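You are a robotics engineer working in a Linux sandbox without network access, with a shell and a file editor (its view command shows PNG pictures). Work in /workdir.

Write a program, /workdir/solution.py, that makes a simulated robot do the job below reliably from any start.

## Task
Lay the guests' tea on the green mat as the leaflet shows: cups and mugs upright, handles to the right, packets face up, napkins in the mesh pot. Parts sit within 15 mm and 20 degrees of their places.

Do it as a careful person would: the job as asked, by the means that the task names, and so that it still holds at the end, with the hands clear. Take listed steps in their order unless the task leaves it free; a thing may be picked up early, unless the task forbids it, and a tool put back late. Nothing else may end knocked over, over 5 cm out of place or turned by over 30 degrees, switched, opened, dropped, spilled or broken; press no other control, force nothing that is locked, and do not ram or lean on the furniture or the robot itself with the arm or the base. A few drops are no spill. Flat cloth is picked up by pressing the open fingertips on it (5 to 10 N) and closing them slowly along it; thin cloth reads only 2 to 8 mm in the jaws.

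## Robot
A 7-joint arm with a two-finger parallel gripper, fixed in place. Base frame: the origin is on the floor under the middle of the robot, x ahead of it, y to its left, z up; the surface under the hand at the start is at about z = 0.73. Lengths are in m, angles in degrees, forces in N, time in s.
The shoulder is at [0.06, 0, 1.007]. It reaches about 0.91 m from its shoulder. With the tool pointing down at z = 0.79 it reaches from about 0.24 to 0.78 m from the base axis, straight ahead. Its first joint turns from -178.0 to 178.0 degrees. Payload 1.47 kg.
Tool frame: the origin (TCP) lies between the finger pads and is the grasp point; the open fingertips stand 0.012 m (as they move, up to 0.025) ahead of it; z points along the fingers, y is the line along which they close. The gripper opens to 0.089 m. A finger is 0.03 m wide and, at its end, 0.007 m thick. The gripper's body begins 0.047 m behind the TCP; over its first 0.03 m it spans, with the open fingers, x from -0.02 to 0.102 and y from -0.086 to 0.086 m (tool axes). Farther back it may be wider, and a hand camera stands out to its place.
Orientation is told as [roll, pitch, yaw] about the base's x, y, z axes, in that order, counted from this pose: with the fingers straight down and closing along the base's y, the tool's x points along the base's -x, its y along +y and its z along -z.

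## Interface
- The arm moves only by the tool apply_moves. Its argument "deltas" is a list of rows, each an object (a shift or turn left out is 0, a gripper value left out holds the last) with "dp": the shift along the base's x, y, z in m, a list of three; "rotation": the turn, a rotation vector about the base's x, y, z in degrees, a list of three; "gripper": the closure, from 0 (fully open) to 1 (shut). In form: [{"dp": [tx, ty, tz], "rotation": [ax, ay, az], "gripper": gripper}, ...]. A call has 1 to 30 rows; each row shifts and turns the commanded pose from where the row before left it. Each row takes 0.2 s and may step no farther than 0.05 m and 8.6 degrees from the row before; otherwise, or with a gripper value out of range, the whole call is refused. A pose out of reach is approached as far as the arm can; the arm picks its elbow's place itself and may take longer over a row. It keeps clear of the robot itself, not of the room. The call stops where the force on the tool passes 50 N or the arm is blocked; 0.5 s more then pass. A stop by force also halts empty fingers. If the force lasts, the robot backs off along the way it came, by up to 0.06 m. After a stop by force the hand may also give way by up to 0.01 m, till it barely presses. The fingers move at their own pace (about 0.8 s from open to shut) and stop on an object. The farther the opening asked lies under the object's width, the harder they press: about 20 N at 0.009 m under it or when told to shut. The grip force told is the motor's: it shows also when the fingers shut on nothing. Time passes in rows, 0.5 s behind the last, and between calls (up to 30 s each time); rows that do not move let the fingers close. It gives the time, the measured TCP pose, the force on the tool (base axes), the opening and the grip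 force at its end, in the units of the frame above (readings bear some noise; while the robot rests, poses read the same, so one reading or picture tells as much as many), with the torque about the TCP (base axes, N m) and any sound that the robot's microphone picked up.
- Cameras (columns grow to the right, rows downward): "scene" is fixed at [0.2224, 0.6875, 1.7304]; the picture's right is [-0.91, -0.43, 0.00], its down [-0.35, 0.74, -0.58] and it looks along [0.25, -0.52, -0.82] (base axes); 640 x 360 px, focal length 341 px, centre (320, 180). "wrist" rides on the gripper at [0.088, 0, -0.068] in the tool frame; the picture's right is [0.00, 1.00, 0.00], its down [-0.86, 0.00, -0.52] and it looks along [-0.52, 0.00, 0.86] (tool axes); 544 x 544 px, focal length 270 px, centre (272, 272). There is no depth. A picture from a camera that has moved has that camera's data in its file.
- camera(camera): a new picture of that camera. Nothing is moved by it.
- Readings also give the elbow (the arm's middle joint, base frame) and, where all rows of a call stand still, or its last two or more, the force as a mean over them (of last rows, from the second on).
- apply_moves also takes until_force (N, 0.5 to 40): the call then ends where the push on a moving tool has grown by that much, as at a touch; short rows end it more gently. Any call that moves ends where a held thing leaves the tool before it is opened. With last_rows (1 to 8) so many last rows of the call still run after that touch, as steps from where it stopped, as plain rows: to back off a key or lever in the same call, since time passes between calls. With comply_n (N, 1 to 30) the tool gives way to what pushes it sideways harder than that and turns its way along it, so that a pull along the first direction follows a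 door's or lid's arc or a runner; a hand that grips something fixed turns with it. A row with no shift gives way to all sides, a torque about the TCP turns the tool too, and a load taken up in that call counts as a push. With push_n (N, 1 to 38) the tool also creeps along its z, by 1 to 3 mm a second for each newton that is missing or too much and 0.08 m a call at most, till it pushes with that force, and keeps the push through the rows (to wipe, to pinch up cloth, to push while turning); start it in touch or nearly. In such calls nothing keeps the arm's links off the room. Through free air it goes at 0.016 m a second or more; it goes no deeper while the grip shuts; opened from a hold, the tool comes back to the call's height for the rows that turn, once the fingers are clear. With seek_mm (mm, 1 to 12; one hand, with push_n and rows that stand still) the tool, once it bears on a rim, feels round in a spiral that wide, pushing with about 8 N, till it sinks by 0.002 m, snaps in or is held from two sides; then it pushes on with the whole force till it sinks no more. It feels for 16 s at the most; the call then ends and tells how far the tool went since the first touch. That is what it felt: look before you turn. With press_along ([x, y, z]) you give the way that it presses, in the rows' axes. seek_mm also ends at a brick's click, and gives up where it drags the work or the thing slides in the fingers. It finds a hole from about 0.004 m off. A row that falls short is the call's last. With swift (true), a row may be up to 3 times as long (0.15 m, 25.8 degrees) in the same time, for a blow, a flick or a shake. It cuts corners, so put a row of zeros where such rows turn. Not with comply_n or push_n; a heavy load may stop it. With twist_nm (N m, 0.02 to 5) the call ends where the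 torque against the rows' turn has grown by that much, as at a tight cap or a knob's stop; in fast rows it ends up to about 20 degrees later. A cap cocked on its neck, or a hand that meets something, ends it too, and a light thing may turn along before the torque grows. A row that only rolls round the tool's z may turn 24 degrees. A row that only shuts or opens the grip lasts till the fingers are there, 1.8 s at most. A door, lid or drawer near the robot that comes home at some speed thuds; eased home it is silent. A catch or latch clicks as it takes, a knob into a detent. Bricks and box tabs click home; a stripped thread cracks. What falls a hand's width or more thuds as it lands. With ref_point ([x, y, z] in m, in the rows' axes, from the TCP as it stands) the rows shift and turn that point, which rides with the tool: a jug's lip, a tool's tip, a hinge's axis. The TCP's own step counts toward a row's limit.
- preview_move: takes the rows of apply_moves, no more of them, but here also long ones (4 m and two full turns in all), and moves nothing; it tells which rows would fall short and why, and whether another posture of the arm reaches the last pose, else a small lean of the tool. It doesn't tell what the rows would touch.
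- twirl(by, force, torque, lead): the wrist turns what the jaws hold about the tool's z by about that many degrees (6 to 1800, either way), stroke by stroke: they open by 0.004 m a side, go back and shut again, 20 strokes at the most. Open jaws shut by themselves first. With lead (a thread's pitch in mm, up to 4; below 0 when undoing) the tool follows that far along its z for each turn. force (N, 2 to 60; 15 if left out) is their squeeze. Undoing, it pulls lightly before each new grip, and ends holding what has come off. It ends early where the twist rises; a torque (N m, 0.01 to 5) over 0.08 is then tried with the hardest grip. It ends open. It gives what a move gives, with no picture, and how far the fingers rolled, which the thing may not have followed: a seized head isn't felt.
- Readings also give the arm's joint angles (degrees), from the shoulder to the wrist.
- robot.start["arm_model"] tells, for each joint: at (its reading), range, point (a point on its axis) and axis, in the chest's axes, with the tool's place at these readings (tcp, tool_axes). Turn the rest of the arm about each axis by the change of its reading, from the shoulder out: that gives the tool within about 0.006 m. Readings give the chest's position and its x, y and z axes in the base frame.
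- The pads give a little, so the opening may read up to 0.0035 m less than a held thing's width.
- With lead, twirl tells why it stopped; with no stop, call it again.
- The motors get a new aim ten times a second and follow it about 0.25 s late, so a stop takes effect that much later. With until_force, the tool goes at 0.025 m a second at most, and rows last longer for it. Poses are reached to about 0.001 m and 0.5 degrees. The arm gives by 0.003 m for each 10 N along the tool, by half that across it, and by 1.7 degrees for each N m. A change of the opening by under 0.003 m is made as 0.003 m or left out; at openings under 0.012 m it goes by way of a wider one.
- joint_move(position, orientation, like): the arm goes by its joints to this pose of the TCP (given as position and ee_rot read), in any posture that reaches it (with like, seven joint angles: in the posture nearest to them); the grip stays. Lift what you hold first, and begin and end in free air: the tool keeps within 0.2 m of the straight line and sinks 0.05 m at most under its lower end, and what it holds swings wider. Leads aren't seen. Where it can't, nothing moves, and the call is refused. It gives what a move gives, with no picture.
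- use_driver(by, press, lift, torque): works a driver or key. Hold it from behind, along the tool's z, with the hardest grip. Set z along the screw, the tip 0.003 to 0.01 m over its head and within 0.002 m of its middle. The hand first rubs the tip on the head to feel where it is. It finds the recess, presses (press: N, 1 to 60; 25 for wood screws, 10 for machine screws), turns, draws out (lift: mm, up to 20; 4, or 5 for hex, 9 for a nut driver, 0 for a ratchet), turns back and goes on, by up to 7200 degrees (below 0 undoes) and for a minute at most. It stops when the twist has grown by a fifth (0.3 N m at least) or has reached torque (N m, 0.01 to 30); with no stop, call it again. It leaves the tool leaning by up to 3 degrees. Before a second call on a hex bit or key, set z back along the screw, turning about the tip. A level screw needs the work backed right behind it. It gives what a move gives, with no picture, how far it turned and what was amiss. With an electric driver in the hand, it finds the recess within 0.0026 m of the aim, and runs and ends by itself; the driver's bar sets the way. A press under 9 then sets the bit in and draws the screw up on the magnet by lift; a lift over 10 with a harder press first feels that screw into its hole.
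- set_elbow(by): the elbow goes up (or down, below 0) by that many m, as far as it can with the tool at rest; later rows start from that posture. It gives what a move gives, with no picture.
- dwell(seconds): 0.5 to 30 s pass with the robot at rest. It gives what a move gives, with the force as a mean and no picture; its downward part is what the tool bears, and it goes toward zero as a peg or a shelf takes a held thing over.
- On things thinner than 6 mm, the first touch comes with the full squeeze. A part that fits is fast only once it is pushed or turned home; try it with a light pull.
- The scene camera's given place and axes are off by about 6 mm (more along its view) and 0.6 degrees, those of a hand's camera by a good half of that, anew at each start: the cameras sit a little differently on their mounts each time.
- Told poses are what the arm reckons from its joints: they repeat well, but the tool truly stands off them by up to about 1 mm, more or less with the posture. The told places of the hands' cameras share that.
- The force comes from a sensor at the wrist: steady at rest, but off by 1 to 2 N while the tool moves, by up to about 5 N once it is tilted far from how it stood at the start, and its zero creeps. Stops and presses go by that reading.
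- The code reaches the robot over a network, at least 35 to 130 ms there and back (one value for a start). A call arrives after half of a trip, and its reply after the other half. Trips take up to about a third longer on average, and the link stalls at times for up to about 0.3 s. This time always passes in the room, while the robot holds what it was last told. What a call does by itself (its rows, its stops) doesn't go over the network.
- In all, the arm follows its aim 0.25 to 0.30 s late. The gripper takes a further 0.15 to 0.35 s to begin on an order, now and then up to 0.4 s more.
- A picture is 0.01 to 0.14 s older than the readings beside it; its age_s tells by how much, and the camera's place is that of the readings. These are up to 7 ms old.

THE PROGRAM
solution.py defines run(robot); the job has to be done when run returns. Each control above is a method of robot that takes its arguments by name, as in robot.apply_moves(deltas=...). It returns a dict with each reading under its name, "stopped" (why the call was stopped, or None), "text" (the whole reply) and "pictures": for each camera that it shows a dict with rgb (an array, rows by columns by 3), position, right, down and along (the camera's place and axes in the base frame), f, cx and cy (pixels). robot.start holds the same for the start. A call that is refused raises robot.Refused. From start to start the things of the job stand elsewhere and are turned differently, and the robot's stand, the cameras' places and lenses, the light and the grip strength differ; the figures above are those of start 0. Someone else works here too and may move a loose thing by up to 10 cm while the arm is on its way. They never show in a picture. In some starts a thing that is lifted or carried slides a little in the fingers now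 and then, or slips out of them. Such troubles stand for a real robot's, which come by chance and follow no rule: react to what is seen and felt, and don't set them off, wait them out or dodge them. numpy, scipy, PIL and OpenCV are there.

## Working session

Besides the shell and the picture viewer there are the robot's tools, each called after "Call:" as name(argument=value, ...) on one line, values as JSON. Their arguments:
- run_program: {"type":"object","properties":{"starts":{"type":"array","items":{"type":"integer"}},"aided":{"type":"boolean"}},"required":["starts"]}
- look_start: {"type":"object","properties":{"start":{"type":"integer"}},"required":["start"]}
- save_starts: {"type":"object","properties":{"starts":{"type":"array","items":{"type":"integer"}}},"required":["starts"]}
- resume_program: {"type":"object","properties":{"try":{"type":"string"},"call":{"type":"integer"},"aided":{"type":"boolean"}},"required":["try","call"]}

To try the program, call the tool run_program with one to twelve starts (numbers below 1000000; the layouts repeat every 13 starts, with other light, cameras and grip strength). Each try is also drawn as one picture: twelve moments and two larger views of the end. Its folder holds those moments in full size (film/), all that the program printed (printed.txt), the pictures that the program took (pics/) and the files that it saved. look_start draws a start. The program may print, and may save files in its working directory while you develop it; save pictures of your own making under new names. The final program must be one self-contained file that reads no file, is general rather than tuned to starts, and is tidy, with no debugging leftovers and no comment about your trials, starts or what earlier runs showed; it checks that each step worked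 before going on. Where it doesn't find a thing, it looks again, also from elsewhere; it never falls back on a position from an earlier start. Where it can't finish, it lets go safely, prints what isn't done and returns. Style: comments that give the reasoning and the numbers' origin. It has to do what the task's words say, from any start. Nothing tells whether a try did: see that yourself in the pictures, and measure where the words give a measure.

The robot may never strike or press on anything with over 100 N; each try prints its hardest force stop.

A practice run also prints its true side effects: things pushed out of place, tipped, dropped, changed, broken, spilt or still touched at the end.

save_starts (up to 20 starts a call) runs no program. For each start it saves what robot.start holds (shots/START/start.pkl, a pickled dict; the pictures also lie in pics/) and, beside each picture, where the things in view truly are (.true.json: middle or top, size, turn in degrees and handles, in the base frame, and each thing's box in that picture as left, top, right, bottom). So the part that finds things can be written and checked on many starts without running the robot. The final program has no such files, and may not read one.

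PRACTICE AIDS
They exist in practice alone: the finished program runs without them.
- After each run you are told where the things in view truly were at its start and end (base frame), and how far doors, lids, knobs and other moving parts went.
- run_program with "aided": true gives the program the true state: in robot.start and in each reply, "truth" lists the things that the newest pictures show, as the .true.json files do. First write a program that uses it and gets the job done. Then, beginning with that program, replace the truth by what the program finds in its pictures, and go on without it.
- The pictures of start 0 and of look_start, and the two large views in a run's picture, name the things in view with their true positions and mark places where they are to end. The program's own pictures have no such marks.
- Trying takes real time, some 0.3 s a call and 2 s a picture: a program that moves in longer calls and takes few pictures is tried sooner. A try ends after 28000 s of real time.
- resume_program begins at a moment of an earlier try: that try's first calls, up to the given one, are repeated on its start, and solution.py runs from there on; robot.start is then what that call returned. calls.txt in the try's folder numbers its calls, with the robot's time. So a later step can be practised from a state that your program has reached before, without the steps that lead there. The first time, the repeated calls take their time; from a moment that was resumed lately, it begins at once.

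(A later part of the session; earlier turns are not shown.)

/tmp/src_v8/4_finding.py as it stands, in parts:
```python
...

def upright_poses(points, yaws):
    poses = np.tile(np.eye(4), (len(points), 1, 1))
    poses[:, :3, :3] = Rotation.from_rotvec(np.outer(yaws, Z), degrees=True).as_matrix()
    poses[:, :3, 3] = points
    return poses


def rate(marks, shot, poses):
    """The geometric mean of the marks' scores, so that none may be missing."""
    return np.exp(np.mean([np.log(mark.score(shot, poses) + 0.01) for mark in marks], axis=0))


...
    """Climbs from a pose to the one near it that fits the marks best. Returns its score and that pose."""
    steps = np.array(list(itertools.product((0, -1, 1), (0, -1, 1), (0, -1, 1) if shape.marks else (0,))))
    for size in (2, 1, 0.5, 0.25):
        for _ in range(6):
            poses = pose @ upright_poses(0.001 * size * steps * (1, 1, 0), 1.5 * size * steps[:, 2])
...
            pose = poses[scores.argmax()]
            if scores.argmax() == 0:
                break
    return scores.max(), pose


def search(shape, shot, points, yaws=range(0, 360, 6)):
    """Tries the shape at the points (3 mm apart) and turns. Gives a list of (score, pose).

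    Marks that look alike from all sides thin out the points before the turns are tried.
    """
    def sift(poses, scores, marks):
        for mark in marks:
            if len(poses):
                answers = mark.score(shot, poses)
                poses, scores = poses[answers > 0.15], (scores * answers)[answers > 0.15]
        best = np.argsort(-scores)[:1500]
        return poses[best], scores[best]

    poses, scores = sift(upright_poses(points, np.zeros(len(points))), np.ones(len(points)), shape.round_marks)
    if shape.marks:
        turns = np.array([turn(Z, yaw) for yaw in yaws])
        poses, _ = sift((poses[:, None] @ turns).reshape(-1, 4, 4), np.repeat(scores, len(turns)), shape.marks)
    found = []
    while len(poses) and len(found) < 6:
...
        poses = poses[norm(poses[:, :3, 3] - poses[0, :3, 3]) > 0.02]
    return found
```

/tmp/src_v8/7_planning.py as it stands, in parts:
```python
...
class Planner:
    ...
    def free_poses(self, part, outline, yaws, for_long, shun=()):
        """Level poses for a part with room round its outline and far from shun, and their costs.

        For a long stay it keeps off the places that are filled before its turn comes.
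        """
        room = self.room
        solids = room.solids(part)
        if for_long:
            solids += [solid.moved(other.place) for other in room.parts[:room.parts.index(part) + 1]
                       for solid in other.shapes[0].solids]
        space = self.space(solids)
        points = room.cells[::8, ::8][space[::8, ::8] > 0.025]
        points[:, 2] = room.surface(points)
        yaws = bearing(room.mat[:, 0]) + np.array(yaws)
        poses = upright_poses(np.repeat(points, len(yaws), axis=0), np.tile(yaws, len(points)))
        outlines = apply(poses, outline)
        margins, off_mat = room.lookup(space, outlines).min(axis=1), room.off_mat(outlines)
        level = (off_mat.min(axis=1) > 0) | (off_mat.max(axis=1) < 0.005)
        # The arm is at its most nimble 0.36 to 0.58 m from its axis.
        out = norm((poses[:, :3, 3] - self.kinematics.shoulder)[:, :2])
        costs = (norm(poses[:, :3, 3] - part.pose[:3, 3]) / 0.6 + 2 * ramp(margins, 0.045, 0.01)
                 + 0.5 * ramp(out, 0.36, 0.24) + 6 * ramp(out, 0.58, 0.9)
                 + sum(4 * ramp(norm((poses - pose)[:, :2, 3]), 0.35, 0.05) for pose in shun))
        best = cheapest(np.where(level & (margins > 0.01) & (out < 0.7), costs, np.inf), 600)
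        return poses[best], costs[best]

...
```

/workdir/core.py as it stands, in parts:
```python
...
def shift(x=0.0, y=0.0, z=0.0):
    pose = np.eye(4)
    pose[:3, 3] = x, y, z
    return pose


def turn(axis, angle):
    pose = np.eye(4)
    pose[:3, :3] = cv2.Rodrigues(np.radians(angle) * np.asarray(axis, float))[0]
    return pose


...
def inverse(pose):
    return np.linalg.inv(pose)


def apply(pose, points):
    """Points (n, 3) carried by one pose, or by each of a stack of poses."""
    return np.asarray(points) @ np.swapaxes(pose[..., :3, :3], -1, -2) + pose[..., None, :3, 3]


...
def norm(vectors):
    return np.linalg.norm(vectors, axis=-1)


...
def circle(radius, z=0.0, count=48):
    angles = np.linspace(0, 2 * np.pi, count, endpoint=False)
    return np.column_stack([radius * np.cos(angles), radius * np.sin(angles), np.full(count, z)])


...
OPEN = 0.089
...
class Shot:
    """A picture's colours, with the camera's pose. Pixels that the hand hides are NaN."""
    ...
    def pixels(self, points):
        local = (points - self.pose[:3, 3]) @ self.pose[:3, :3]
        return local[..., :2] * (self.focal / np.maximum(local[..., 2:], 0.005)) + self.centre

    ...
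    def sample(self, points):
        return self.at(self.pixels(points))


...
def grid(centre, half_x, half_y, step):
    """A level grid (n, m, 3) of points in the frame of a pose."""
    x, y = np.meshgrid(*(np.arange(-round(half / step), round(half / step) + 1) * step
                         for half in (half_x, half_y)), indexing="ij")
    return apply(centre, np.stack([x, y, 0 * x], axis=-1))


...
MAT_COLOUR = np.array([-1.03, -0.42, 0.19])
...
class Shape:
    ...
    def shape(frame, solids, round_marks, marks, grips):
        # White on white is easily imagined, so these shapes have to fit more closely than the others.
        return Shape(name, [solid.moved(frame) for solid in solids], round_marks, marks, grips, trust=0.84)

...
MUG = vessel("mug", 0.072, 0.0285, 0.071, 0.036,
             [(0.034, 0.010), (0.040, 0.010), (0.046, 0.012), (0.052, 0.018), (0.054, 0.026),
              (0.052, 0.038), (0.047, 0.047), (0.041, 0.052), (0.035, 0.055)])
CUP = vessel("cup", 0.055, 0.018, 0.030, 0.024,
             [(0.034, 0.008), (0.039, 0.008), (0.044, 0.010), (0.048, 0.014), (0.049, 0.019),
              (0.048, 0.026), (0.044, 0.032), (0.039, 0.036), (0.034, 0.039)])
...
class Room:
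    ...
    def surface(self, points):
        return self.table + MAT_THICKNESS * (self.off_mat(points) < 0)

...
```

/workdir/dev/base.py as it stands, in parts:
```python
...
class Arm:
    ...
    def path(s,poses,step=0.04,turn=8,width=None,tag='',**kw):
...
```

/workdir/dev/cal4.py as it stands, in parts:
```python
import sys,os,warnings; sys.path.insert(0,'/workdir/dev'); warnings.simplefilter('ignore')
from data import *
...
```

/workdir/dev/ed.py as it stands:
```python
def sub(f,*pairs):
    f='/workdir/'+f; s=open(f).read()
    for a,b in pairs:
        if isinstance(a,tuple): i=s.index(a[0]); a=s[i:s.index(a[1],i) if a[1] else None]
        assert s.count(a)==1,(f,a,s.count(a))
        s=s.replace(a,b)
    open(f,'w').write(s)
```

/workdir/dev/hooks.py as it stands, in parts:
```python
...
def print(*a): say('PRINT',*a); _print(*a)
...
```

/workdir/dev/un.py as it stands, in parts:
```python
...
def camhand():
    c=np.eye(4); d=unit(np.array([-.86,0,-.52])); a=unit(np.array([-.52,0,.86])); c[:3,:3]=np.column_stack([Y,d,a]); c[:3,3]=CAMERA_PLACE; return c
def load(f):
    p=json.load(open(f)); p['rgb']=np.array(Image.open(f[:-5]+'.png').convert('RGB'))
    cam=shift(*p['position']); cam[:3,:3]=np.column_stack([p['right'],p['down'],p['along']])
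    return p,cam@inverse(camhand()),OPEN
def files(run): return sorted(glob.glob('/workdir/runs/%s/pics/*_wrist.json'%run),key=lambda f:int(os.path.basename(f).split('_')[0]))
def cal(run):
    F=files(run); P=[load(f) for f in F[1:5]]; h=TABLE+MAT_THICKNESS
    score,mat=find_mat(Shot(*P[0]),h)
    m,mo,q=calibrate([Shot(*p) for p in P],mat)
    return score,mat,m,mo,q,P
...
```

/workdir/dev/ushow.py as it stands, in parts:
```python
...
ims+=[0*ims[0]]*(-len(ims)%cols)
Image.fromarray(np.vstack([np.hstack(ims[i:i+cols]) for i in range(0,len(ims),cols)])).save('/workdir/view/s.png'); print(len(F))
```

Call:
run_program(starts=[117,118,119,120,121,122,123,124,125,126,127,128])

```text
start 117: the program ran to its end; ended at 1321 s after 694 calls; force stops 0; side effects: none; picture: runs/037_start117/film.png
truly, at the start (base frame, m): banded saucer middle [0.387, -0.179, 0.74], turned -131.0 degrees; banded cup middle [0.37, 0.491, 0.762], turned -168.0 degrees; banded mug middle [0.476, 0.503, 0.77], turned -168.0 degrees; brass spoon middle [0.465, 0.272, 0.737], turned 135.0 degrees; banded saucer middle [0.386, -0.351, 0.74], turned -64.0 degrees; banded cup middle [0.38, 0.399, 0.762], turned -177.0 degrees; banded mug middle [0.487, 0.411, 0.77], turned -177.0 degrees; brass spoon middle [0.66, 0.597, 0.733], turned 6.0 degrees; orange snack packet middle [0.544, -0.282, 0.741], turned -96.0 degrees; purple snack packet middle [0.594, -0.363, 0.741], turned 91.0 degrees; blue snack packet middle [0.558, -0.186, 0.741], turned -82.0 degrees; small mesh pot middle [0.747, 0.397, 0.774], turned 27.0 degrees; napkin bundle middle [0.753, -0.231, 0.739], turned 0.0 degrees; green tea mat middle [0.477, 0.085, 0.732], turned -90.0 degrees; tea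 setting leaflet middle [0.77, 0.083, 0.863], turned -95.0 degrees
truly, at the end (base frame, m): banded saucer middle [0.4, 0.223, 0.744], turned -161.0 degrees; banded cup middle [0.4, 0.21, 0.766], turned -95.0 degrees; banded mug middle [0.562, 0.238, 0.77], turned -89.0 degrees; brass spoon middle [0.401, -0.094, 0.737], turned 1.0 degrees; banded saucer middle [0.403, -0.022, 0.744], turned -35.0 degrees; banded cup middle [0.404, -0.033, 0.766], turned -91.0 degrees; banded mug middle [0.563, -0.08, 0.77], turned -90.0 degrees; brass spoon middle [0.397, 0.153, 0.737], turned 1.0 degrees; orange snack packet middle [0.559, 0.159, 0.745], turned -90.0 degrees; purple snack packet middle [0.56, 0.085, 0.745], turned -90.0 degrees; blue snack packet middle [0.56, 0.01, 0.745], turned -90.0 degrees; small mesh pot middle [0.431, 0.083, 0.778], turned 52.0 degrees; napkin bundle middle [0.428, 0.082, 0.796], turned 90.0 degrees; green tea mat middle [0.477, 0.085, 0.732], turned -90.0 degrees; tea setting leaflet middle [0.77, 0.083, 0.863], turned -95.0 degrees; cup tray middle [0.433, 0.452, 0.738], turned -84.0 degrees
truly, parts that move: yellow mailer right inner wall turns from 90 (shut) to 0 (open) degrees: 0 at the start, 0 to 0 on the way, 0 at the end

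start 118: the program ran to its end; ended at 1413 s after 724 calls; force stops 0; side effects: none; picture: runs/037_start118/film.png
truly, at the start (base frame, m): banded saucer middle [0.327, -0.25, 0.74], turned 180.0 degrees; banded cup middle [0.308, 0.443, 0.762], turned -172.0 degrees; banded mug middle [0.415, 0.446, 0.77], turned -172.0 degrees; brass spoon middle [0.784, 0.28, 0.733], turned 166.0 degrees; banded saucer middle [0.32, -0.4, 0.74], turned 152.0 degrees; banded cup middle [0.311, 0.351, 0.762], turned 179.0 degrees; banded mug middle [0.418, 0.354, 0.77], turned 179.0 degrees; brass spoon middle [0.39, 0.183, 0.737], turned 85.0 degrees; orange snack packet middle [0.492, -0.308, 0.741], turned -88.0 degrees; purple snack packet middle [0.491, -0.41, 0.741], turned -90.0 degrees; blue snack packet middle [0.504, -0.223, 0.741], turned -89.0 degrees; small mesh pot middle [0.579, 0.309, 0.774], turned 166.0 degrees; napkin bundle middle [0.628, -0.34, 0.739], turned -13.0 degrees; green tea mat middle [0.427, 0.035, 0.732], turned -90.0 degrees; tea setting leaflet middle [0.736, 0.016, 0.863], turned -98.0 degrees; cup tray middle [0.368, 0.399, 0.738], turned -88.0 degrees
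truly, at the end (base frame, m): banded saucer middle [0.351, 0.174, 0.744], turned 91.0 degrees; banded cup middle [0.352, 0.162, 0.766], turned -88.0 degrees; banded mug middle [0.511, 0.188, 0.77], turned -91.0 degrees; brass spoon middle [0.349, 0.102, 0.737], turned 0.0 degrees; banded saucer middle [0.35, -0.074, 0.744], turned -163.0 degrees; banded cup middle [0.35, -0.087, 0.766], turned -88.0 degrees; banded mug middle [0.512, -0.132, 0.77], turned -91.0 degrees; brass spoon middle [0.351, -0.145, 0.737], turned 0.0 degrees; orange snack packet middle [0.51, 0.109, 0.745], turned -90.0 degrees; purple snack packet middle [0.51, 0.034, 0.745], turned -90.0 degrees; blue snack packet middle [0.51, -0.041, 0.745], turned -90.0 degrees; small mesh pot middle [0.383, 0.034, 0.778], turned 166.0 degrees; napkin bundle middle [0.383, 0.033, 0.796], turned -90.0 degrees; green tea mat middle [0.427, 0.035, 0.732], turned -90.0 degrees; tea setting leaflet middle [0.736, 0.016, 0.863], turned -98.0 degrees; cup tray middle [0.368, 0.399, 0.738], turned -88.0 degrees
truly, parts that move: yellow mailer right inner wall turns from 90 (shut) to 0 (open) degrees: 0 at the start, 0 to 0 on the way, 0 at the end; yellow mailer right front ear turns from 90 (shut) to 0 (open) degrees: -0 at the start, -0 to -0 on the way, -0 at the end

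start 119: the program ran to its end; ended at 1301 s after 679 calls; force stops 0; side effects: none; picture: runs/037_start119/film.png
truly, at the start (base frame, m): banded saucer middle [0.324, -0.21, 0.74], turned 168.0 degrees; banded cup middle [0.316, 0.457, 0.762], turned -174.0 degrees; banded mug middle [0.423, 0.457, 0.77], turned -174.0 degrees; brass spoon middle [0.528, 0.197, 0.737], turned 160.0 degrees; banded saucer middle [0.326, -0.366, 0.74], turned 60.0 degrees; banded cup middle [0.316, 0.365, 0.762], turned 177.0 degrees; banded mug middle [0.423, 0.365, 0.77], turned 177.0 degrees; brass spoon middle [0.729, 0.415, 0.736], turned -177.0 degrees; orange snack packet middle [0.477, -0.267, 0.741], turned -90.0 degrees; purple snack packet middle [0.502, -0.355, 0.741], turned -100.0 degrees; blue snack packet middle [0.504, -0.175, 0.741], turned -87.0 degrees; small mesh pot middle [0.559, 0.371, 0.774], turned 173.0 degrees; napkin bundle middle [0.694, -0.246, 0.739], turned 32.0 degrees; green tea mat middle [0.427, 0.085, 0.732], turned -90.0 degrees; tea setting leaflet middle [0.716, 0.125, 0.863], turned -91.0 degrees
truly, at the end (base frame, m): banded saucer middle [0.352, 0.224, 0.744], turned 138.0 degrees; banded cup middle [0.351, 0.212, 0.766], turned -88.0 degrees; banded mug middle [0.512, 0.237, 0.77], turned -91.0 degrees; brass spoon middle [0.352, -0.093, 0.737], turned -1.0 degrees; banded saucer middle [0.351, -0.019, 0.744], turned 104.0 degrees; banded cup middle [0.351, -0.031, 0.766], turned -88.0 degrees; banded mug middle [0.512, -0.08, 0.77], turned -88.0 degrees; brass spoon middle [0.353, 0.153, 0.737], turned 0.0 degrees; orange snack packet middle [0.509, 0.16, 0.745], turned -90.0 degrees; purple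 snack packet middle [0.509, 0.085, 0.745], turned -90.0 degrees; blue snack packet middle [0.509, 0.01, 0.745], turned -91.0 degrees; small mesh pot middle [0.382, 0.085, 0.778], turned 173.0 degrees; napkin bundle middle [0.379, 0.084, 0.796], turned 90.0 degrees; green tea mat middle [0.427, 0.085, 0.732], turned -90.0 degrees; tea setting leaflet middle [0.716, 0.125, 0.863], turned -91.0 degrees; cup tray middle [0.374, 0.411, 0.738], turned -90.0 degrees
truly, parts that move: yellow mailer right inner wall turns from 90 (shut) to 0 (open) degrees: 0 at the start, 0 to 0 on the way, 0 at the end

start 120: the program ran to its end; ended at 1200 s after 619 calls; force stops 0; side effects: none; picture: runs/037_start120/film.png
truly, at the start (base frame, m): banded saucer middle [0.345, -0.268, 0.74], turned -121.0 degrees; banded cup middle [0.32, 0.4, 0.762], turned -169.0 degrees; banded mug middle [0.427, 0.408, 0.77], turned -169.0 degrees; brass spoon middle [0.666, 0.346, 0.733], turned -115.0 degrees; banded saucer middle [0.314, -0.433, 0.74], turned 41.0 degrees; banded cup middle [0.327, 0.308, 0.762], turned -178.0 degrees; banded mug middle [0.434, 0.317, 0.77], turned -178.0 degrees; brass spoon middle [0.499, 0.116, 0.737], turned -126.0 degrees; orange snack packet middle [0.506, -0.366, 0.741], turned -88.0 degrees; purple snack packet middle [0.483, -0.451, 0.741], turned -84.0 degrees; blue snack packet middle [0.499, -0.289, 0.741], turned -89.0 degrees; small mesh pot middle [0.573, 0.278, 0.774], turned -176.0 degrees; napkin bundle middle [0.662, -0.337, 0.739], turned -26.0 degrees; spoon rest middle [0.561, 0.379, 0.735], turned -90.0 degrees; cup tray middle [0.381, 0.359, 0.738], turned -85.0 degrees; tea setting leaflet middle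 [0.702, 0.003, 0.863], turned -90.0 degrees
truly, at the end (base frame, m): banded saucer middle [0.35, 0.124, 0.744], turned -150.0 degrees; banded cup middle [0.351, 0.112, 0.766], turned -88.0 degrees; banded mug middle [0.511, 0.137, 0.77], turned -88.0 degrees; brass spoon middle [0.351, 0.052, 0.737], turned 0.0 degrees; banded saucer middle [0.352, -0.122, 0.744], turned 42.0 degrees; banded cup middle [0.352, -0.134, 0.766], turned -89.0 degrees; banded mug middle [0.512, -0.182, 0.77], turned -91.0 degrees; brass spoon middle [0.35, -0.195, 0.737], turned 0.0 degrees; orange snack packet middle [0.51, 0.06, 0.745], turned -89.0 degrees; purple snack packet middle [0.51, -0.016, 0.745], turned -90.0 degrees; blue snack packet middle [0.51, -0.09, 0.745], turned -89.0 degrees; small mesh pot middle [0.382, -0.015, 0.778], turned -176.0 degrees; napkin bundle middle [0.38, -0.017, 0.796], turned -90.0 degrees; green tea mat middle [0.427, -0.015, 0.732], turned -90.0 degrees; tea setting leaflet middle [0.702, 0.003, 0.863], turned -90.0 degrees
truly, parts that move: yellow mailer right inner wall turns from 90 (shut) to 0 (open) degrees: 0 at the start, 0 to 0 on the way, 0 at the end; yellow mailer right front ear turns from 90 (shut) to 0 (open) degrees: -0 at the start, -0 to -0 on the way, -0 at the end; yellow mailer right outer wall turns from 90 (shut) to 0 (open) degrees: -0 at the start, -0 to -0 on the way, -0 at the end; yellow mailer right wall top turns from 90 (shut) to 0 (open) degrees: 0 at the start, 0 to 0 on the way, 0 at the end

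start 121: the program ran to its end; ended at 2504 s after 1323 calls; force stops 0; side effects: none; picture: runs/037_start121/film.png
truly, at the start (base frame, m): banded saucer middle [0.34, -0.147, 0.74], turned 180.0 degrees; banded cup middle [0.317, 0.515, 0.762], turned -172.0 degrees; banded mug middle [0.424, 0.518, 0.77], turned -172.0 degrees; brass spoon middle [0.475, 0.236, 0.737], turned -160.0 degrees; banded saucer middle [0.346, -0.291, 0.74], turned -128.0 degrees; banded cup middle [0.32, 0.423, 0.762], turned 179.0 degrees; banded mug middle [0.427, 0.426, 0.77], turned 179.0 degrees; brass spoon middle [0.397, 0.307, 0.737], turned 178.0 degrees; orange snack packet middle [0.507, -0.209, 0.741], turned -92.0 degrees; purple snack packet middle [0.522, -0.315, 0.741], turned -90.0 degrees; blue snack packet middle [0.504, -0.123, 0.741], turned -89.0 degrees; small mesh pot middle [0.766, 0.422, 0.774], turned 92.0 degrees; napkin bundle middle [0.722, -0.177, 0.739], turned 27.0 degrees; green tea mat middle [0.427, 0.135, 0.732], turned -90.0 degrees; tea setting leaflet middle [0.719, 0.125, 0.863], turned -93.0 degrees
truly, at the end (base frame, m): banded saucer middle [0.353, 0.274, 0.744], turned 137.0 degrees; banded cup middle [0.343, 0.347, 0.764], turned -161.0 degrees; banded mug middle [0.511, 0.288, 0.77], turned -91.0 degrees; brass spoon middle [0.351, -0.044, 0.737], turned 1.0 degrees; banded saucer middle [0.353, 0.028, 0.744], turned -128.0 degrees; banded cup middle [0.352, 0.015, 0.766], turned -88.0 degrees; banded mug middle [0.513, -0.03, 0.77], turned -91.0 degrees; brass spoon middle [0.349, 0.202, 0.737], turned 0.0 degrees; orange snack packet middle [0.51, 0.211, 0.745], turned -90.0 degrees; purple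 snack packet middle [0.51, 0.135, 0.745], turned -89.0 degrees; blue snack packet middle [0.511, 0.06, 0.745], turned -90.0 degrees; small mesh pot middle [0.382, 0.133, 0.778], turned 29.0 degrees; napkin bundle middle [0.381, 0.133, 0.796], turned -89.0 degrees; green tea mat middle [0.427, 0.135, 0.732], turned -90.0 degrees; tea setting leaflet middle [0.719, 0.125, 0.863], turned -93.0 degrees
truly, parts that move: yellow mailer right inner wall turns from 90 (shut) to 0 (open) degrees: 0 at the start, 0 to 0 on the way, 0 at the end; yellow mailer right wall top turns from 90 (shut) to 0 (open) degrees: 0 at the start, 0 to 0 on the way, 0 at the end
Not done: the cup: it is nowhere to be seen

start 122: the program ran to its end; ended at 1318 s after 648 calls; force stops 0; side effects: none; picture: runs/037_start122/film.png
truly, at the start (base frame, m): banded saucer middle [0.328, -0.231, 0.74], turned -111.0 degrees; banded cup middle [0.326, 0.446, 0.762], turned 178.0 degrees; banded mug middle [0.432, 0.43, 0.77], turned 178.0 degrees; brass spoon middle [0.76, 0.398, 0.733], turned -108.0 degrees; banded saucer middle [0.31, -0.386, 0.74], turned -180.0 degrees; banded cup middle [0.313, 0.354, 0.762], turned 169.0 degrees; banded mug middle [0.419, 0.339, 0.77], turned 169.0 degrees; brass spoon middle [0.554, 0.223, 0.737], turned -150.0 degrees; orange snack packet middle [0.485, -0.306, 0.741], turned -86.0 degrees; purple snack packet middle [0.49, -0.407, 0.741], turned -96.0 degrees; blue snack packet middle [0.504, -0.223, 0.741], turned -89.0 degrees; small mesh pot middle [0.573, 0.319, 0.774], turned -178.0 degrees; napkin bundle middle [0.679, -0.321, 0.739], turned -24.0 degrees
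truly, at the end (base frame, m): banded saucer middle [0.349, 0.177, 0.744], turned -141.0 degrees; banded cup middle [0.35, 0.166, 0.766], turned -89.0 degrees; banded mug middle [0.511, 0.189, 0.77], turned -87.0 degrees; brass spoon middle [0.351, 0.102, 0.737], turned 0.0 degrees; banded saucer middle [0.354, -0.068, 0.744], turned -136.0 degrees; banded cup middle [0.355, -0.079, 0.766], turned -88.0 degrees; banded mug middle [0.514, -0.13, 0.77], turned -88.0 degrees; brass spoon middle [0.353, -0.144, 0.737], turned 0.0 degrees; orange snack packet middle [0.509, 0.11, 0.745], turned -89.0 degrees; purple snack packet middle [0.509, 0.036, 0.745], turned -90.0 degrees; blue snack packet middle [0.51, -0.039, 0.745], turned -90.0 degrees; small mesh pot middle [0.383, 0.035, 0.778], turned -178.0 degrees; napkin bundle middle [0.382, 0.035, 0.796], turned 91.0 degrees; green tea mat middle [0.427, 0.035, 0.732], turned -90.0 degrees; tea setting leaflet middle [0.737, 0.013, 0.863], turned -96.0 degrees; cup tray middle [0.377, 0.392, 0.738], turned -98.0 degrees
truly, parts that move: yellow mailer right inner wall turns from 90 (shut) to 0 (open) degrees: 0 at the start, 0 to 0 on the way, 0 at the end

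start 123: the program ran to its end; ended at 1391 s after 708 calls; force stops 0; side effects: none; picture: runs/037_start123/film.png
truly, at the start (base frame, m): banded saucer middle [0.438, -0.217, 0.74], turned -180.0 degrees; banded cup middle [0.404, 0.462, 0.762], turned -174.0 degrees; banded mug middle [0.511, 0.462, 0.77], turned -174.0 degrees; brass spoon middle [0.448, 0.567, 0.733], turned -173.0 degrees; banded saucer middle [0.445, -0.36, 0.74], turned 101.0 degrees; banded cup middle [0.404, 0.369, 0.762], turned 177.0 degrees; banded mug middle [0.512, 0.37, 0.77], turned 177.0 degrees; brass spoon middle [0.862, 0.335, 0.733], turned -124.0 degrees; orange snack packet middle [0.61, -0.261, 0.741], turned -80.0 degrees; purple snack packet middle [0.589, -0.362, 0.741], turned -85.0 degrees; blue snack packet middle [0.599, -0.173, 0.741], turned -89.0 degrees; small mesh pot middle [0.69, 0.375, 0.774], turned -171.0 degrees; napkin bundle middle [0.767, -0.249, 0.739], turned 11.0 degrees; green tea mat middle [0.527, 0.085, 0.732], turned -90.0 degrees; tea setting leaflet middle [0.807, 0.044, 0.863], turned -89.0 degrees
truly, at the end (base frame, m): banded saucer middle [0.453, 0.226, 0.744], turned -119.0 degrees; banded cup middle [0.454, 0.214, 0.766], turned -87.0 degrees; banded mug middle [0.61, 0.238, 0.77], turned -93.0 degrees; brass spoon middle [0.45, 0.151, 0.737], turned 0.0 degrees; banded saucer middle [0.452, -0.019, 0.744], turned 130.0 degrees; banded cup middle [0.453, -0.031, 0.766], turned -87.0 degrees; banded mug middle [0.613, -0.08, 0.77], turned -91.0 degrees; brass spoon middle [0.452, -0.095, 0.737], turned 0.0 degrees; orange snack packet middle [0.61, 0.16, 0.745], turned -90.0 degrees; purple snack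 packet middle [0.61, 0.085, 0.745], turned -90.0 degrees; blue snack packet middle [0.61, 0.01, 0.745], turned -90.0 degrees; small mesh pot middle [0.483, 0.085, 0.778], turned -174.0 degrees; napkin bundle middle [0.483, 0.084, 0.796], turned -90.0 degrees; green tea mat middle [0.527, 0.085, 0.732], turned -90.0 degrees; tea setting leaflet middle [0.807, 0.044, 0.863], turned -89.0 degrees; cup tray middle [0.462, 0.416, 0.738], turned -90.0 degrees
truly, parts that move: yellow mailer right inner wall turns from 90 (shut) to 0 (open) degrees: 0 at the start, 0 to 0 on the way, 0 at the end

start 124: the program ran to its end; ended at 1243 s after 667 calls; force stops 0; side effects: none; picture: runs/037_start124/film.png
truly, at the start (base frame, m): banded saucer middle [0.348, -0.269, 0.74], turned 66.0 degrees; banded cup middle [0.328, 0.454, 0.762], turned -174.0 degrees; banded mug middle [0.435, 0.454, 0.77], turned -174.0 degrees; brass spoon middle [0.551, 0.362, 0.744], turned -83.0 degrees; banded saucer middle [0.384, -0.421, 0.74], turned 73.0 degrees; banded cup middle [0.328, 0.362, 0.762], turned 177.0 degrees; banded mug middle [0.435, 0.362, 0.77], turned 177.0 degrees; brass spoon middle [0.597, 0.518, 0.733], turned -39.0 degrees; orange snack packet middle [0.492, -0.308, 0.741], turned -88.0 degrees; purple snack packet middle [0.611, -0.413, 0.741], turned -90.0 degrees; blue snack packet middle [0.51, -0.223, 0.741], turned -88.0 degrees; small mesh pot middle [0.716, 0.32, 0.774], turned -17.0 degrees; napkin bundle middle [0.723, -0.278, 0.739], turned -28.0 degrees; green tea mat middle [0.427, 0.035, 0.732], turned -90.0 degrees; cup tray middle [0.386, 0.409, 0.738], turned -90.0 degrees; spoon rest middle [0.572, 0.363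, 0.735], turned -83.0 degrees
truly, at the end (base frame, m): banded saucer middle [0.351, 0.175, 0.744], turned 110.0 degrees; banded cup middle [0.351, 0.165, 0.766], turned -88.0 degrees; banded mug middle [0.511, 0.187, 0.77], turned -90.0 degrees; brass spoon middle [0.352, -0.144, 0.737], turned 0.0 degrees; banded saucer middle [0.352, -0.069, 0.744], turned 103.0 degrees; banded cup middle [0.352, -0.081, 0.766], turned -88.0 degrees; banded mug middle [0.513, -0.13, 0.77], turned -88.0 degrees; brass spoon middle [0.349, 0.103, 0.737], turned 0.0 degrees; orange snack packet middle [0.508, 0.11, 0.745], turned -90.0 degrees; purple snack packet middle [0.509, 0.036, 0.745], turned -90.0 degrees; blue snack packet middle [0.509, -0.04, 0.745], turned -90.0 degrees; small mesh pot middle [0.382, 0.035, 0.778], turned -46.0 degrees; napkin bundle middle [0.382, 0.034, 0.796], turned 90.0 degrees; green tea mat middle [0.427, 0.035, 0.732], turned -90.0 degrees; tea setting leaflet middle [0.727, 0.026, 0.863], turned -92.0 degrees
truly, parts that move: yellow mailer right inner wall turns from 90 (shut) to 0 (open) degrees: 0 at the start, 0 to 0 on the way, 0 at the end; yellow mailer right front ear turns from 90 (shut) to 0 (open) degrees: -0 at the start, -0 to -0 on the way, -0 at the end

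start 125: the program ran to its end; ended at 1195 s after 615 calls; force stops 0; side effects: none; picture: runs/037_start125/film.png
truly, at the start (base frame, m): banded saucer middle [0.359, -0.165, 0.74], turned 178.0 degrees; banded cup middle [0.377, 0.474, 0.762], turned 180.0 degrees; banded mug middle [0.484, 0.463, 0.77], turned 180.0 degrees; brass spoon middle [0.618, 0.397, 0.744], turned -83.0 degrees; banded saucer middle [0.379, -0.323, 0.74], turned -63.0 degrees; banded cup middle [0.367, 0.383, 0.762], turned 171.0 degrees; banded mug middle [0.474, 0.372, 0.77], turned 171.0 degrees; brass spoon middle [0.68, 0.456, 0.733], turned -82.0 degrees; orange snack packet middle [0.539, -0.261, 0.741], turned -92.0 degrees; purple snack packet middle [0.574, -0.362, 0.741], turned -86.0 degrees; blue snack packet middle [0.541, -0.183, 0.741], turned -89.0 degrees; small mesh pot middle [0.749, 0.396, 0.774], turned 77.0 degrees; napkin bundle middle [0.707, -0.237, 0.739], turned -24.0 degrees; green tea mat middle [0.477, 0.085, 0.732], turned -90.0 degrees
truly, at the end (base frame, m): banded saucer middle [0.401, 0.224, 0.744], turned 132.0 degrees; banded cup middle [0.401, 0.211, 0.766], turned -88.0 degrees; banded mug middle [0.562, 0.236, 0.77], turned -89.0 degrees; brass spoon middle [0.4, -0.092, 0.737], turned 0.0 degrees; banded saucer middle [0.401, -0.021, 0.744], turned -64.0 degrees; banded cup middle [0.4, -0.032, 0.766], turned -88.0 degrees; banded mug middle [0.561, -0.082, 0.77], turned -89.0 degrees; brass spoon middle [0.4, 0.154, 0.737], turned 0.0 degrees; orange snack packet middle [0.559, 0.159, 0.745], turned -91.0 degrees; purple snack packet middle [0.559, 0.085, 0.745], turned -91.0 degrees; blue snack packet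 middle [0.558, 0.01, 0.745], turned -90.0 degrees; small mesh pot middle [0.432, 0.086, 0.778], turned 92.0 degrees; napkin bundle middle [0.43, 0.086, 0.796], turned -90.0 degrees; green tea mat middle [0.477, 0.085, 0.732], turned -90.0 degrees; tea setting leaflet middle [0.781, 0.062, 0.863], turned -94.0 degrees; cup tray middle [0.43, 0.423, 0.738], turned -96.0 degrees
truly, parts that move: yellow mailer right inner wall turns from 90 (shut) to 0 (open) degrees: 0 at the start, 0 to 0 on the way, 0 at the end

start 126: the program ran to its end; ended at 1391 s after 702 calls; force stops 0; side effects: none; picture: runs/037_start126/film.png
truly, at the start (base frame, m): banded saucer middle [0.488, 0.082, 0.74], turned 143.0 degrees; banded cup middle [-0.034, 0.57, 0.762], turned -135.0 degrees; banded mug middle [0.049, 0.637, 0.77], turned -135.0 degrees; brass spoon middle [0.316, 0.773, 0.733], turned -65.0 degrees; banded saucer middle [0.595, -0.028, 0.74], turned -139.0 degrees; banded cup middle [0.023, 0.498, 0.762], turned -144.0 degrees; banded mug middle [0.107, 0.565, 0.77], turned -144.0 degrees; brass spoon middle [0.219, 0.441, 0.737], turned 38.0 degrees; orange snack packet middle [0.654, 0.141, 0.741], turned -41.0 degrees; purple snack packet middle [0.726, 0.077, 0.741], turned -44.0 degrees; blue snack packet middle [0.58, 0.181, 0.741], turned -43.0 degrees; small mesh pot middle [0.255, 0.614, 0.774], turned -139.0 degrees; napkin bundle middle [0.754, 0.225, 0.739], turned 43.0 degrees; green tea mat middle [0.348, 0.327, 0.732], turned -45.0 degrees; tea setting leaflet middle [0.552, 0.527, 0.863], turned -42.0 degrees
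truly, at the end (base frame, m): banded saucer middle [0.195, 0.371, 0.744], turned -157.0 degrees; banded cup middle [0.204, 0.364, 0.766], turned -43.0 degrees; banded mug middle [0.298, 0.494, 0.77], turned -46.0 degrees; brass spoon middle [0.245, 0.319, 0.737], turned 45.0 degrees; banded saucer middle [0.37, 0.198, 0.744], turned -124.0 degrees; banded cup middle [0.38, 0.19, 0.766], turned -42.0 degrees; banded mug middle [0.525, 0.271, 0.77], turned -46.0 degrees; brass spoon middle [0.421, 0.145, 0.737], turned 45.0 degrees; orange snack packet middle [0.353, 0.438, 0.745], turned -44.0 degrees; purple snack packet middle [0.407, 0.385, 0.745], turned -45.0 degrees; blue snack packet middle [0.46, 0.332, 0.745], turned -44.0 degrees; small mesh pot middle [0.317, 0.295, 0.778], turned -138.0 degrees; napkin bundle middle [0.315, 0.292, 0.796], turned 135.0 degrees; green tea mat middle [0.348, 0.327, 0.732], turned -45.0 degrees; tea setting leaflet middle [0.552, 0.527, 0.863], turned -42.0 degrees
truly, parts that move: yellow mailer right inner wall turns from 90 (shut) to 0 (open) degrees: 0 at the start, 0 to 0 on the way, 0 at the end

start 127: the program ran to its end; ended at 1338 s after 720 calls; force stops 0; side effects: none; picture: runs/037_start127/film.png
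truly, at the start (base frame, m): banded saucer middle [0.313, -0.208, 0.74], turned -81.0 degrees; banded cup middle [0.313, 0.44, 0.762], turned -171.0 degrees; banded mug middle [0.42, 0.445, 0.77], turned -171.0 degrees; brass spoon middle [0.512, 0.162, 0.737], turned -109.0 degrees; banded saucer middle [0.341, -0.377, 0.74], turned 56.0 degrees; banded cup middle [0.317, 0.348, 0.762], turned 180.0 degrees; banded mug middle [0.424, 0.353, 0.77], turned 180.0 degrees; brass spoon middle [0.658, 0.506, 0.733], turned -21.0 degrees; orange snack packet middle [0.495, -0.311, 0.741], turned -91.0 degrees; purple snack packet middle [0.548, -0.413, 0.741], turned -89.0 degrees; blue snack packet middle [0.482, -0.23, 0.741], turned -84.0 degrees; small mesh pot middle [0.556, 0.31, 0.774], turned -178.0 degrees; napkin bundle middle [0.597, -0.267, 0.739], turned 1.0 degrees; green tea mat middle [0.427, 0.035, 0.732], turned -90.0 degrees; cup tray middle [0.373, 0.397, 0.738], turned -87.0 degrees; tea setting leaflet middle [0.729, 0.039, 0.863], turned -93.0 degrees
truly, at the end (base frame, m): banded saucer middle [0.352, 0.175, 0.744], turned -52.0 degrees; banded cup middle [0.351, 0.163, 0.766], turned -90.0 degrees; banded mug middle [0.512, 0.189, 0.77], turned -89.0 degrees; brass spoon middle [0.35, -0.142, 0.737], turned 0.0 degrees; banded saucer middle [0.351, -0.072, 0.744], turned 57.0 degrees; banded cup middle [0.35, -0.082, 0.766], turned -91.0 degrees; banded mug middle [0.512, -0.13, 0.77], turned -88.0 degrees; brass spoon middle [0.349, 0.103, 0.737], turned 0.0 degrees; orange snack packet middle [0.509, 0.11, 0.745], turned -90.0 degrees; purple snack packet middle [0.509, 0.035, 0.745], turned -91.0 degrees; blue snack packet middle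 [0.508, -0.041, 0.745], turned -90.0 degrees; small mesh pot middle [0.383, 0.034, 0.778], turned -179.0 degrees; napkin bundle middle [0.382, 0.034, 0.796], turned 90.0 degrees; green tea mat middle [0.427, 0.035, 0.732], turned -90.0 degrees; tea setting leaflet middle [0.729, 0.039, 0.863], turned -93.0 degrees; cup tray middle [0.373, 0.397, 0.738], turned -87.0 degrees
truly, parts that move: yellow mailer right inner wall turns from 90 (shut) to 0 (open) degrees: 0 at the start, 0 to 0 on the way, 0 at the end; yellow mailer right front ear turns from 90 (shut) to 0 (open) degrees: -0 at the start, -0 to -0 on the way, -0 at the end; yellow mailer right lid wing turns from 90 (shut) to 0 (open) degrees: 0 at the start, 0 to 0 on the way, 0 at the end

start 128: the program ran to its end; ended at 1219 s after 641 calls; force stops 0; side effects: none; picture: runs/037_start128/film.png
truly, at the start (base frame, m): banded saucer middle [0.309, -0.305, 0.741], turned 39.0 degrees; banded cup middle [0.321, 0.318, 0.762], turned -177.0 degrees; banded mug middle [0.428, 0.312, 0.77], turned -177.0 degrees; brass spoon middle [0.561, 0.414, 0.743], turned 73.0 degrees; banded saucer middle [0.34, -0.463, 0.74], turned 171.0 degrees; banded cup middle [0.316, 0.226, 0.762], turned 174.0 degrees; banded mug middle [0.423, 0.22, 0.77], turned 174.0 degrees; brass spoon middle [0.743, 0.285, 0.733], turned -125.0 degrees; orange snack packet middle [0.48, -0.406, 0.741], turned -93.0 degrees; purple snack packet middle [0.497, -0.503, 0.741], turned -98.0 degrees; blue snack packet middle [0.504, -0.323, 0.741], turned -89.0 degrees; small mesh pot middle [0.559, 0.225, 0.774], turned 179.0 degrees; napkin bundle middle [0.623, -0.404, 0.739], turned 15.0 degrees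; green tea mat middle [0.427, -0.065, 0.732], turned -90.0 degrees; tea setting leaflet middle [0.731, -0.063, 0.863], turned -95.0 degrees
truly, at the end (base frame, m): banded saucer middle [0.351, 0.076, 0.744], turned -7.0 degrees; banded cup middle [0.351, 0.065, 0.766], turned -92.0 degrees; banded mug middle [0.512, 0.089, 0.77], turned -91.0 degrees; brass spoon middle [0.347, 0.002, 0.737], turned 0.0 degrees; banded saucer middle [0.351, -0.172, 0.744], turned -173.0 degrees; banded cup middle [0.352, -0.184, 0.766], turned -91.0 degrees; banded mug middle [0.514, -0.23, 0.77], turned -91.0 degrees; brass spoon middle [0.353, -0.244, 0.737], turned 0.0 degrees; orange snack packet middle [0.509, 0.01, 0.745], turned -90.0 degrees; purple snack packet middle [0.509, -0.065, 0.745], turned -90.0 degrees; blue snack packet middle [0.511, -0.14, 0.745], turned -90.0 degrees; small mesh pot middle [0.383, -0.065, 0.778], turned 180.0 degrees; napkin bundle middle [0.38, -0.066, 0.796], turned 89.0 degrees; green tea mat middle [0.427, -0.065, 0.732], turned -90.0 degrees; tea setting leaflet middle [0.731, -0.063, 0.863], turned -95.0 degrees; cup tray middle [0.376, 0.269, 0.738], turned -93.0 degrees
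truly, parts that move: yellow mailer right inner wall turns from 90 (shut) to 0 (open) degrees: 0 at the start, 0 to 0 on the way, 0 at the end
```

```bash
cd /workdir && cat > /tmp/w.py <<'EOF'
import sys; sys.path.insert(0,'/workdir/dev')
from un import *
F=files('037_start121'); c=np.array([.343,.347,.764]); ims=[]; cand=[]
for k,f in enumerate(F):
    p=json.load(open(f)); cam=np.column_stack([p['right'],p['down'],p['along']]); l=(c-p['position'])@cam
    px=l[:2]/l[2]*p['f']+272
    if l[2]>0 and (px>60).all() and px[0]<484 and px[1]<380 and norm(l)<.42: cand.append((k,px,l[2],os.path.basename(f).split('_')[0]))
print(len(F),[(k,n) for k,_,_,n in cand])
for k,px,d,n in [cand[i] for i in np.linspace(0,len(cand)-1,18).astype(int)]:
    im=np.array(Image.open(F[k][:-5]+'.png').convert('RGB')); r=.1/d*270
    M=np.array([[100/r,0,100-px[0]*100/r],[0,100/r,100-px[1]*100/r]]); o=cv2.warpAffine(im,M,(200,200),flags=cv2.INTER_CUBIC)
    cv2.putText(o,'%d %s'%(k,n),(3,14),0,.45,(255,255,0),1); ims.append(o)
Image.fromarray(np.vstack([np.hstack(ims[i:i+6]) for i in range(0,18,6)])).save('/workdir/view/s.png')
EOF
python3 /tmp/w.py
```

```text
221 [(11, '058'), (15, '108'), (26, '190'), (27, '197'), (28, '211'), (34, '282'), (35, '295'), (40, '355'), (41, '368'), (42, '370'), (44, '378'), (46, '399'), (49, '430'), (53, '468'), (54, '484'), (56, '522'), (59, '550'), (61, '573'), (62, '579'), (63, '589'), (64, '592'), (66, '598'), (68, '607'), (70, '616'), (71, '620'), (73, '627'), (82, '677'), (83, '682'), (93, '731'), (94, '737'), (104, '786'), (105, '791'), (121, '895'), (124, '924'), (129, '979'), (130, '981'), (131, '988'), (133, '999'), (142, '1042'), (153, '1090'), (154, '1095'), (164, '1138'), (165, '1143'), (175, '1183'), (176, '1190'), (177, '1193'), (187, '1235'),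 (188, '1240'), (198, '1286'), (199, '1291'), (209, '1339'), (210, '1345'), (220, '1393')]
```

View /workdir/view/s.png

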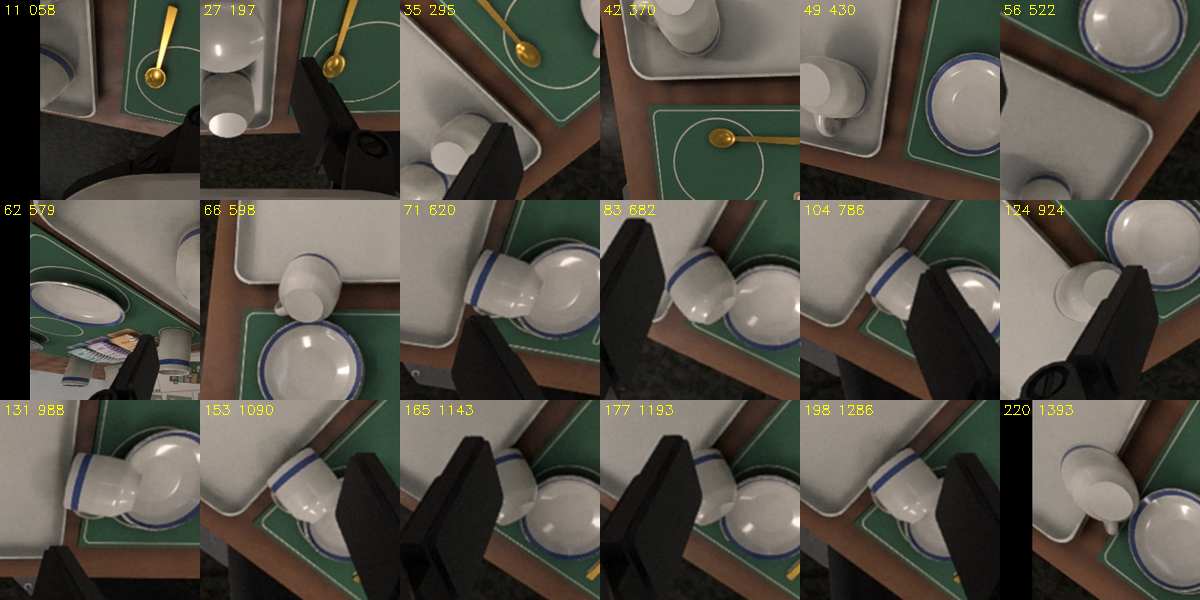

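```bash
cd /workdir && grep -n 'upright_poses' src/*.py | cut -c1-160 && cat > /tmp/e.py <<'EOF'
import sys; sys.path.insert(0,'/workdir/dev')
from ed import sub
sub('src/4_finding.py',
 (('def upright_poses(','def rate('),'''def poses_at(points, rotations):
    """A pose at each of the points, turned by one of the rotation vectors."""
    poses = np.tile(np.eye(4), (len(points), 1, 1))
    poses[:, :3, :3] = Rotation.from_rotvec(rotations, degrees=True).as_matrix()
    poses[:, :3, 3] = points
    return poses


def leaning(pose):
    return pose[2, 2] < 0.9999


'''),
 (('def polish(',None),'''def polish(shape, shot, pose, marks=None):
    """Climbs from a pose to the one near it that fits the marks best. Returns its score and that pose."""
    free = True, True, False, leaning(pose), leaning(pose), shape.marks
    steps = np.array(list(itertools.product(*((0, -1, 1) if varies else (0,) for varies in free))))
    middle = shift(z=shape.height / 2)
    for size in (2, 1, 0.5, 0.25):
        for _ in range(6):
            poses = pose @ middle @ poses_at(0.001 * size * steps[:, :3], 1.5 * size * steps[:, 3:]) @ inverse(middle)
            scores = rate(marks or shape.round_marks + shape.marks, shot, poses)
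            pose = poses[scores.argmax()]
            if scores.argmax() == 0:
                break
    return scores.max(), pose


def search(shape, shot, points, yaws=range(0, 360, 6), leans=(0,)):
    """Tries the shape at the points (3 mm apart), with the turns and leans. Gives a list of (score, pose).

    Marks that look alike from all sides thin out the points before the turns are tried.
    """
    def sift(poses, scores, marks):
        for mark in marks:
            if len(poses):
                answers = mark.score(shot, poses)
                poses, scores = poses[answers > 0.15], (scores * answers)[answers > 0.15]
        best = np.argsort(-scores)[:1500]
        return poses[best], scores[best]

    def scan(lean):
        # A thing that leans still has its lowest point on the surface.
        lean = shift(z=-apply(lean, shape.balls[:, :3])[:, 2].min() * leaning(lean)) @ lean
        poses, scores = sift(poses_at(points, 0 * Z) @ lean, np.ones(len(points)), shape.round_marks)
        turns = np.array([turn(Z, yaw) for yaw in (yaws if shape.marks else (0,))])
        return sift((poses[:, None] @ turns).reshape(-1, 4, 4), np.repeat(scores, len(turns)), shape.marks)

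    scans = [scan(turn(axis, lean)) for lean in leans for axis in circle(1, 0, 12 if lean else 1)]
    poses, scores = (np.concatenate(column) for column in zip(*scans))
    poses, found = poses[np.argsort(-scores)], []
    while len(poses) and len(found) < 6:
        found.append(polish(shape, shot, poses[0]))
        poses = poses[norm(poses[:, :3, 3] - poses[0, :3, 3]) > 0.02]
    return found
'''))
sub('src/7_planning.py',('upright_poses(np.repeat(points, len(yaws), axis=0), np.tile(yaws, len(points)))','poses_at(np.repeat(points, len(yaws), axis=0), np.outer(np.tile(yaws, len(points)), Z))'))
sub('dev/un.py',("return p,cam@inverse(camhand()),OPEN","return p,cam@inverse(camhand()),OPEN,0.0"))
EOF
python3 /tmp/e.py && ./build.sh && cat > dev/lean.py <<'EOF'
"""lean.py RUN name x y idx...: level and leaning finds near a point in unaided pictures"""
import sys,time,warnings; sys.path.insert(0,'/workdir/dev'); warnings.simplefilter('ignore')
from un import *
np.set_printoptions(precision=3,suppress=True)
run=sys.argv[1]; shapes={'cup':CUP,'mug':MUG}[sys.argv[2]]; c=np.array([float(sys.argv[3]),float(sys.argv[4]),.73])
score,g,mat,e,q,P=cal(run); tint=np.nanmedian([Shot(*p,e).sample(grid(mat,.14,.19,.005)) for p in P],axis=(0,1,2))-MAT_COLOUR
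F=files(run); ims=[]
for k in map(int,sys.argv[5:]):
    p=load(F[k]); sh=Shot(*p,e,tint); pts=grid(shift(*c),.15,.15,.003).reshape(-1,3); t=time.time(); R=[]
    for leans in((0,),(12,24,36)):
        f=sorted([(s,i,po) for i,S in enumerate(shapes) for s,po in search(S,sh,pts,leans=leans)],key=lambda f:-f[0]); R.append(f)
        print(k,leans[-1],' '.join('%.2f s%d (%.0f %.0f) t%.0f|'%(s,i,*1000*((po@shift(z=.028))[:2,3]-c[:2]),np.degrees(np.arccos(po[2,2].clip(-1,1)))) for s,i,po in f[:5]),'%.0fs'%(time.time()-t))
    px=sh.pixels(c+.03*Z); r=.11/norm(c-sh.pose[:3,3])*270; M=np.array([[150/r,0,150-px[0]*150/r],[0,150/r,150-px[1]*150/r]])
    o=cv2.warpAffine(p[0]['rgb'],M,(300,300),flags=cv2.INTER_CUBIC)
    for (s,i,po),col in zip(R[1],((255,0,0),(255,255,0))):
        for m in shapes[i].round_marks+shapes[i].marks:
            for u in sh.pixels(apply(po,m.probes.mean(0)))@M[:,:2].T+M[:,2]: cv2.circle(o,tuple(u.round().astype(int).tolist()),1,col,-1)
    ims.append(o)
Image.fromarray(np.hstack(ims)).save('/workdir/view/s.png')
EOF
python3 dev/lean.py 037_start121 cup .343 .347 66 67 68 69 70
```

```text
src/4_finding.py:95:def upright_poses(points, yaws):
src/4_finding.py:112:            poses = pose @ upright_poses(0.001 * size * steps * (1, 1, 0), 1.5 * size * steps[:, 2])
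src/4_finding.py:133:    poses, scores = sift(upright_poses(points, np.zeros(len(points))), np.ones(len(points)), shape.round_marks)
src/7_planning.py:146:        poses = upright_poses(np.repeat(points, len(yaws), axis=0), np.tile(yaws, len(points)))
2049 solution.py
66 0 0.77 s1 (-2 -2) t0| 0.72 s1 (41 -70) t0| 0.71 s1 (7 -99) t0| 0.69 s2 (2 -41) t0| 0.69 s1 (3 -61) t0| 0s
66 36 0.90 s0 (163 -37) t15| 0.90 s0 (164 -56) t27| 0.89 s0 (164 -42) t13| 0.83 s1 (7 -4) t39| 0.82 s2 (9 -48) t14| 11s
67 0 0.74 s1 (27 -109) t0| 0.71 s1 (154 -75) t0| 0.70 s2 (149 -64) t0| 0.68 s1 (28 -68) t0| 0.65 s2 (-27 -75) t0| 0s
67 36 0.97 s0 (165 -55) t23| 0.93 s0 (169 -45) t9| 0.89 s0 (150 -50) t27| 0.78 s1 (146 -94) t33| 0.77 s1 (24 -107) t17| 8s
68 0 0.79 s1 (19 10) t0| 0.75 s1 (1 4) t0| 0.74 s2 (45 -76) t0| 0.74 s2 (40 -87) t0| 0.73 s1 (133 -39) t0| 0s
68 36 0.87 s1 (12 11) t35| 0.85 s2 (6 10) t46| 0.83 s2 (145 -27) t47| 0.83 s1 (135 -29) t34| 0.82 s2 (-3 35) t47| 12s
69 0 0.76 s2 (14 30) t0| 0.75 s2 (14 31) t0| 0.72 s1 (-106 69) t0| 0.70 s1 (-98 -89) t0| 0.67 s1 (-0 -83) t0| 0s
69 36 0.99 s0 (169 -52) t10| 0.92 s0 (166 -55) t22| 0.90 s0 (151 -44) t32| 0.89 s2 (16 12) t46| 0.86 s2 (17 12) t46| 10s
70 0 0.76 s1 (28 -110) t0| 0.70 s2 (148 -63) t0| 0.69 s1 (38 -84) t0| 0.68 s1 (27 -66) t0| 0.67 s2 (7 -45) t0| 0s
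70 36 0.93 s0 (160 -38) t13| 0.92 s0 (160 -36) t13| 0.90 s0 (157 -44) t15| 0.90 s0 (161 -53) t22| 0.84 s1 (10 -10) t40| 11s
```

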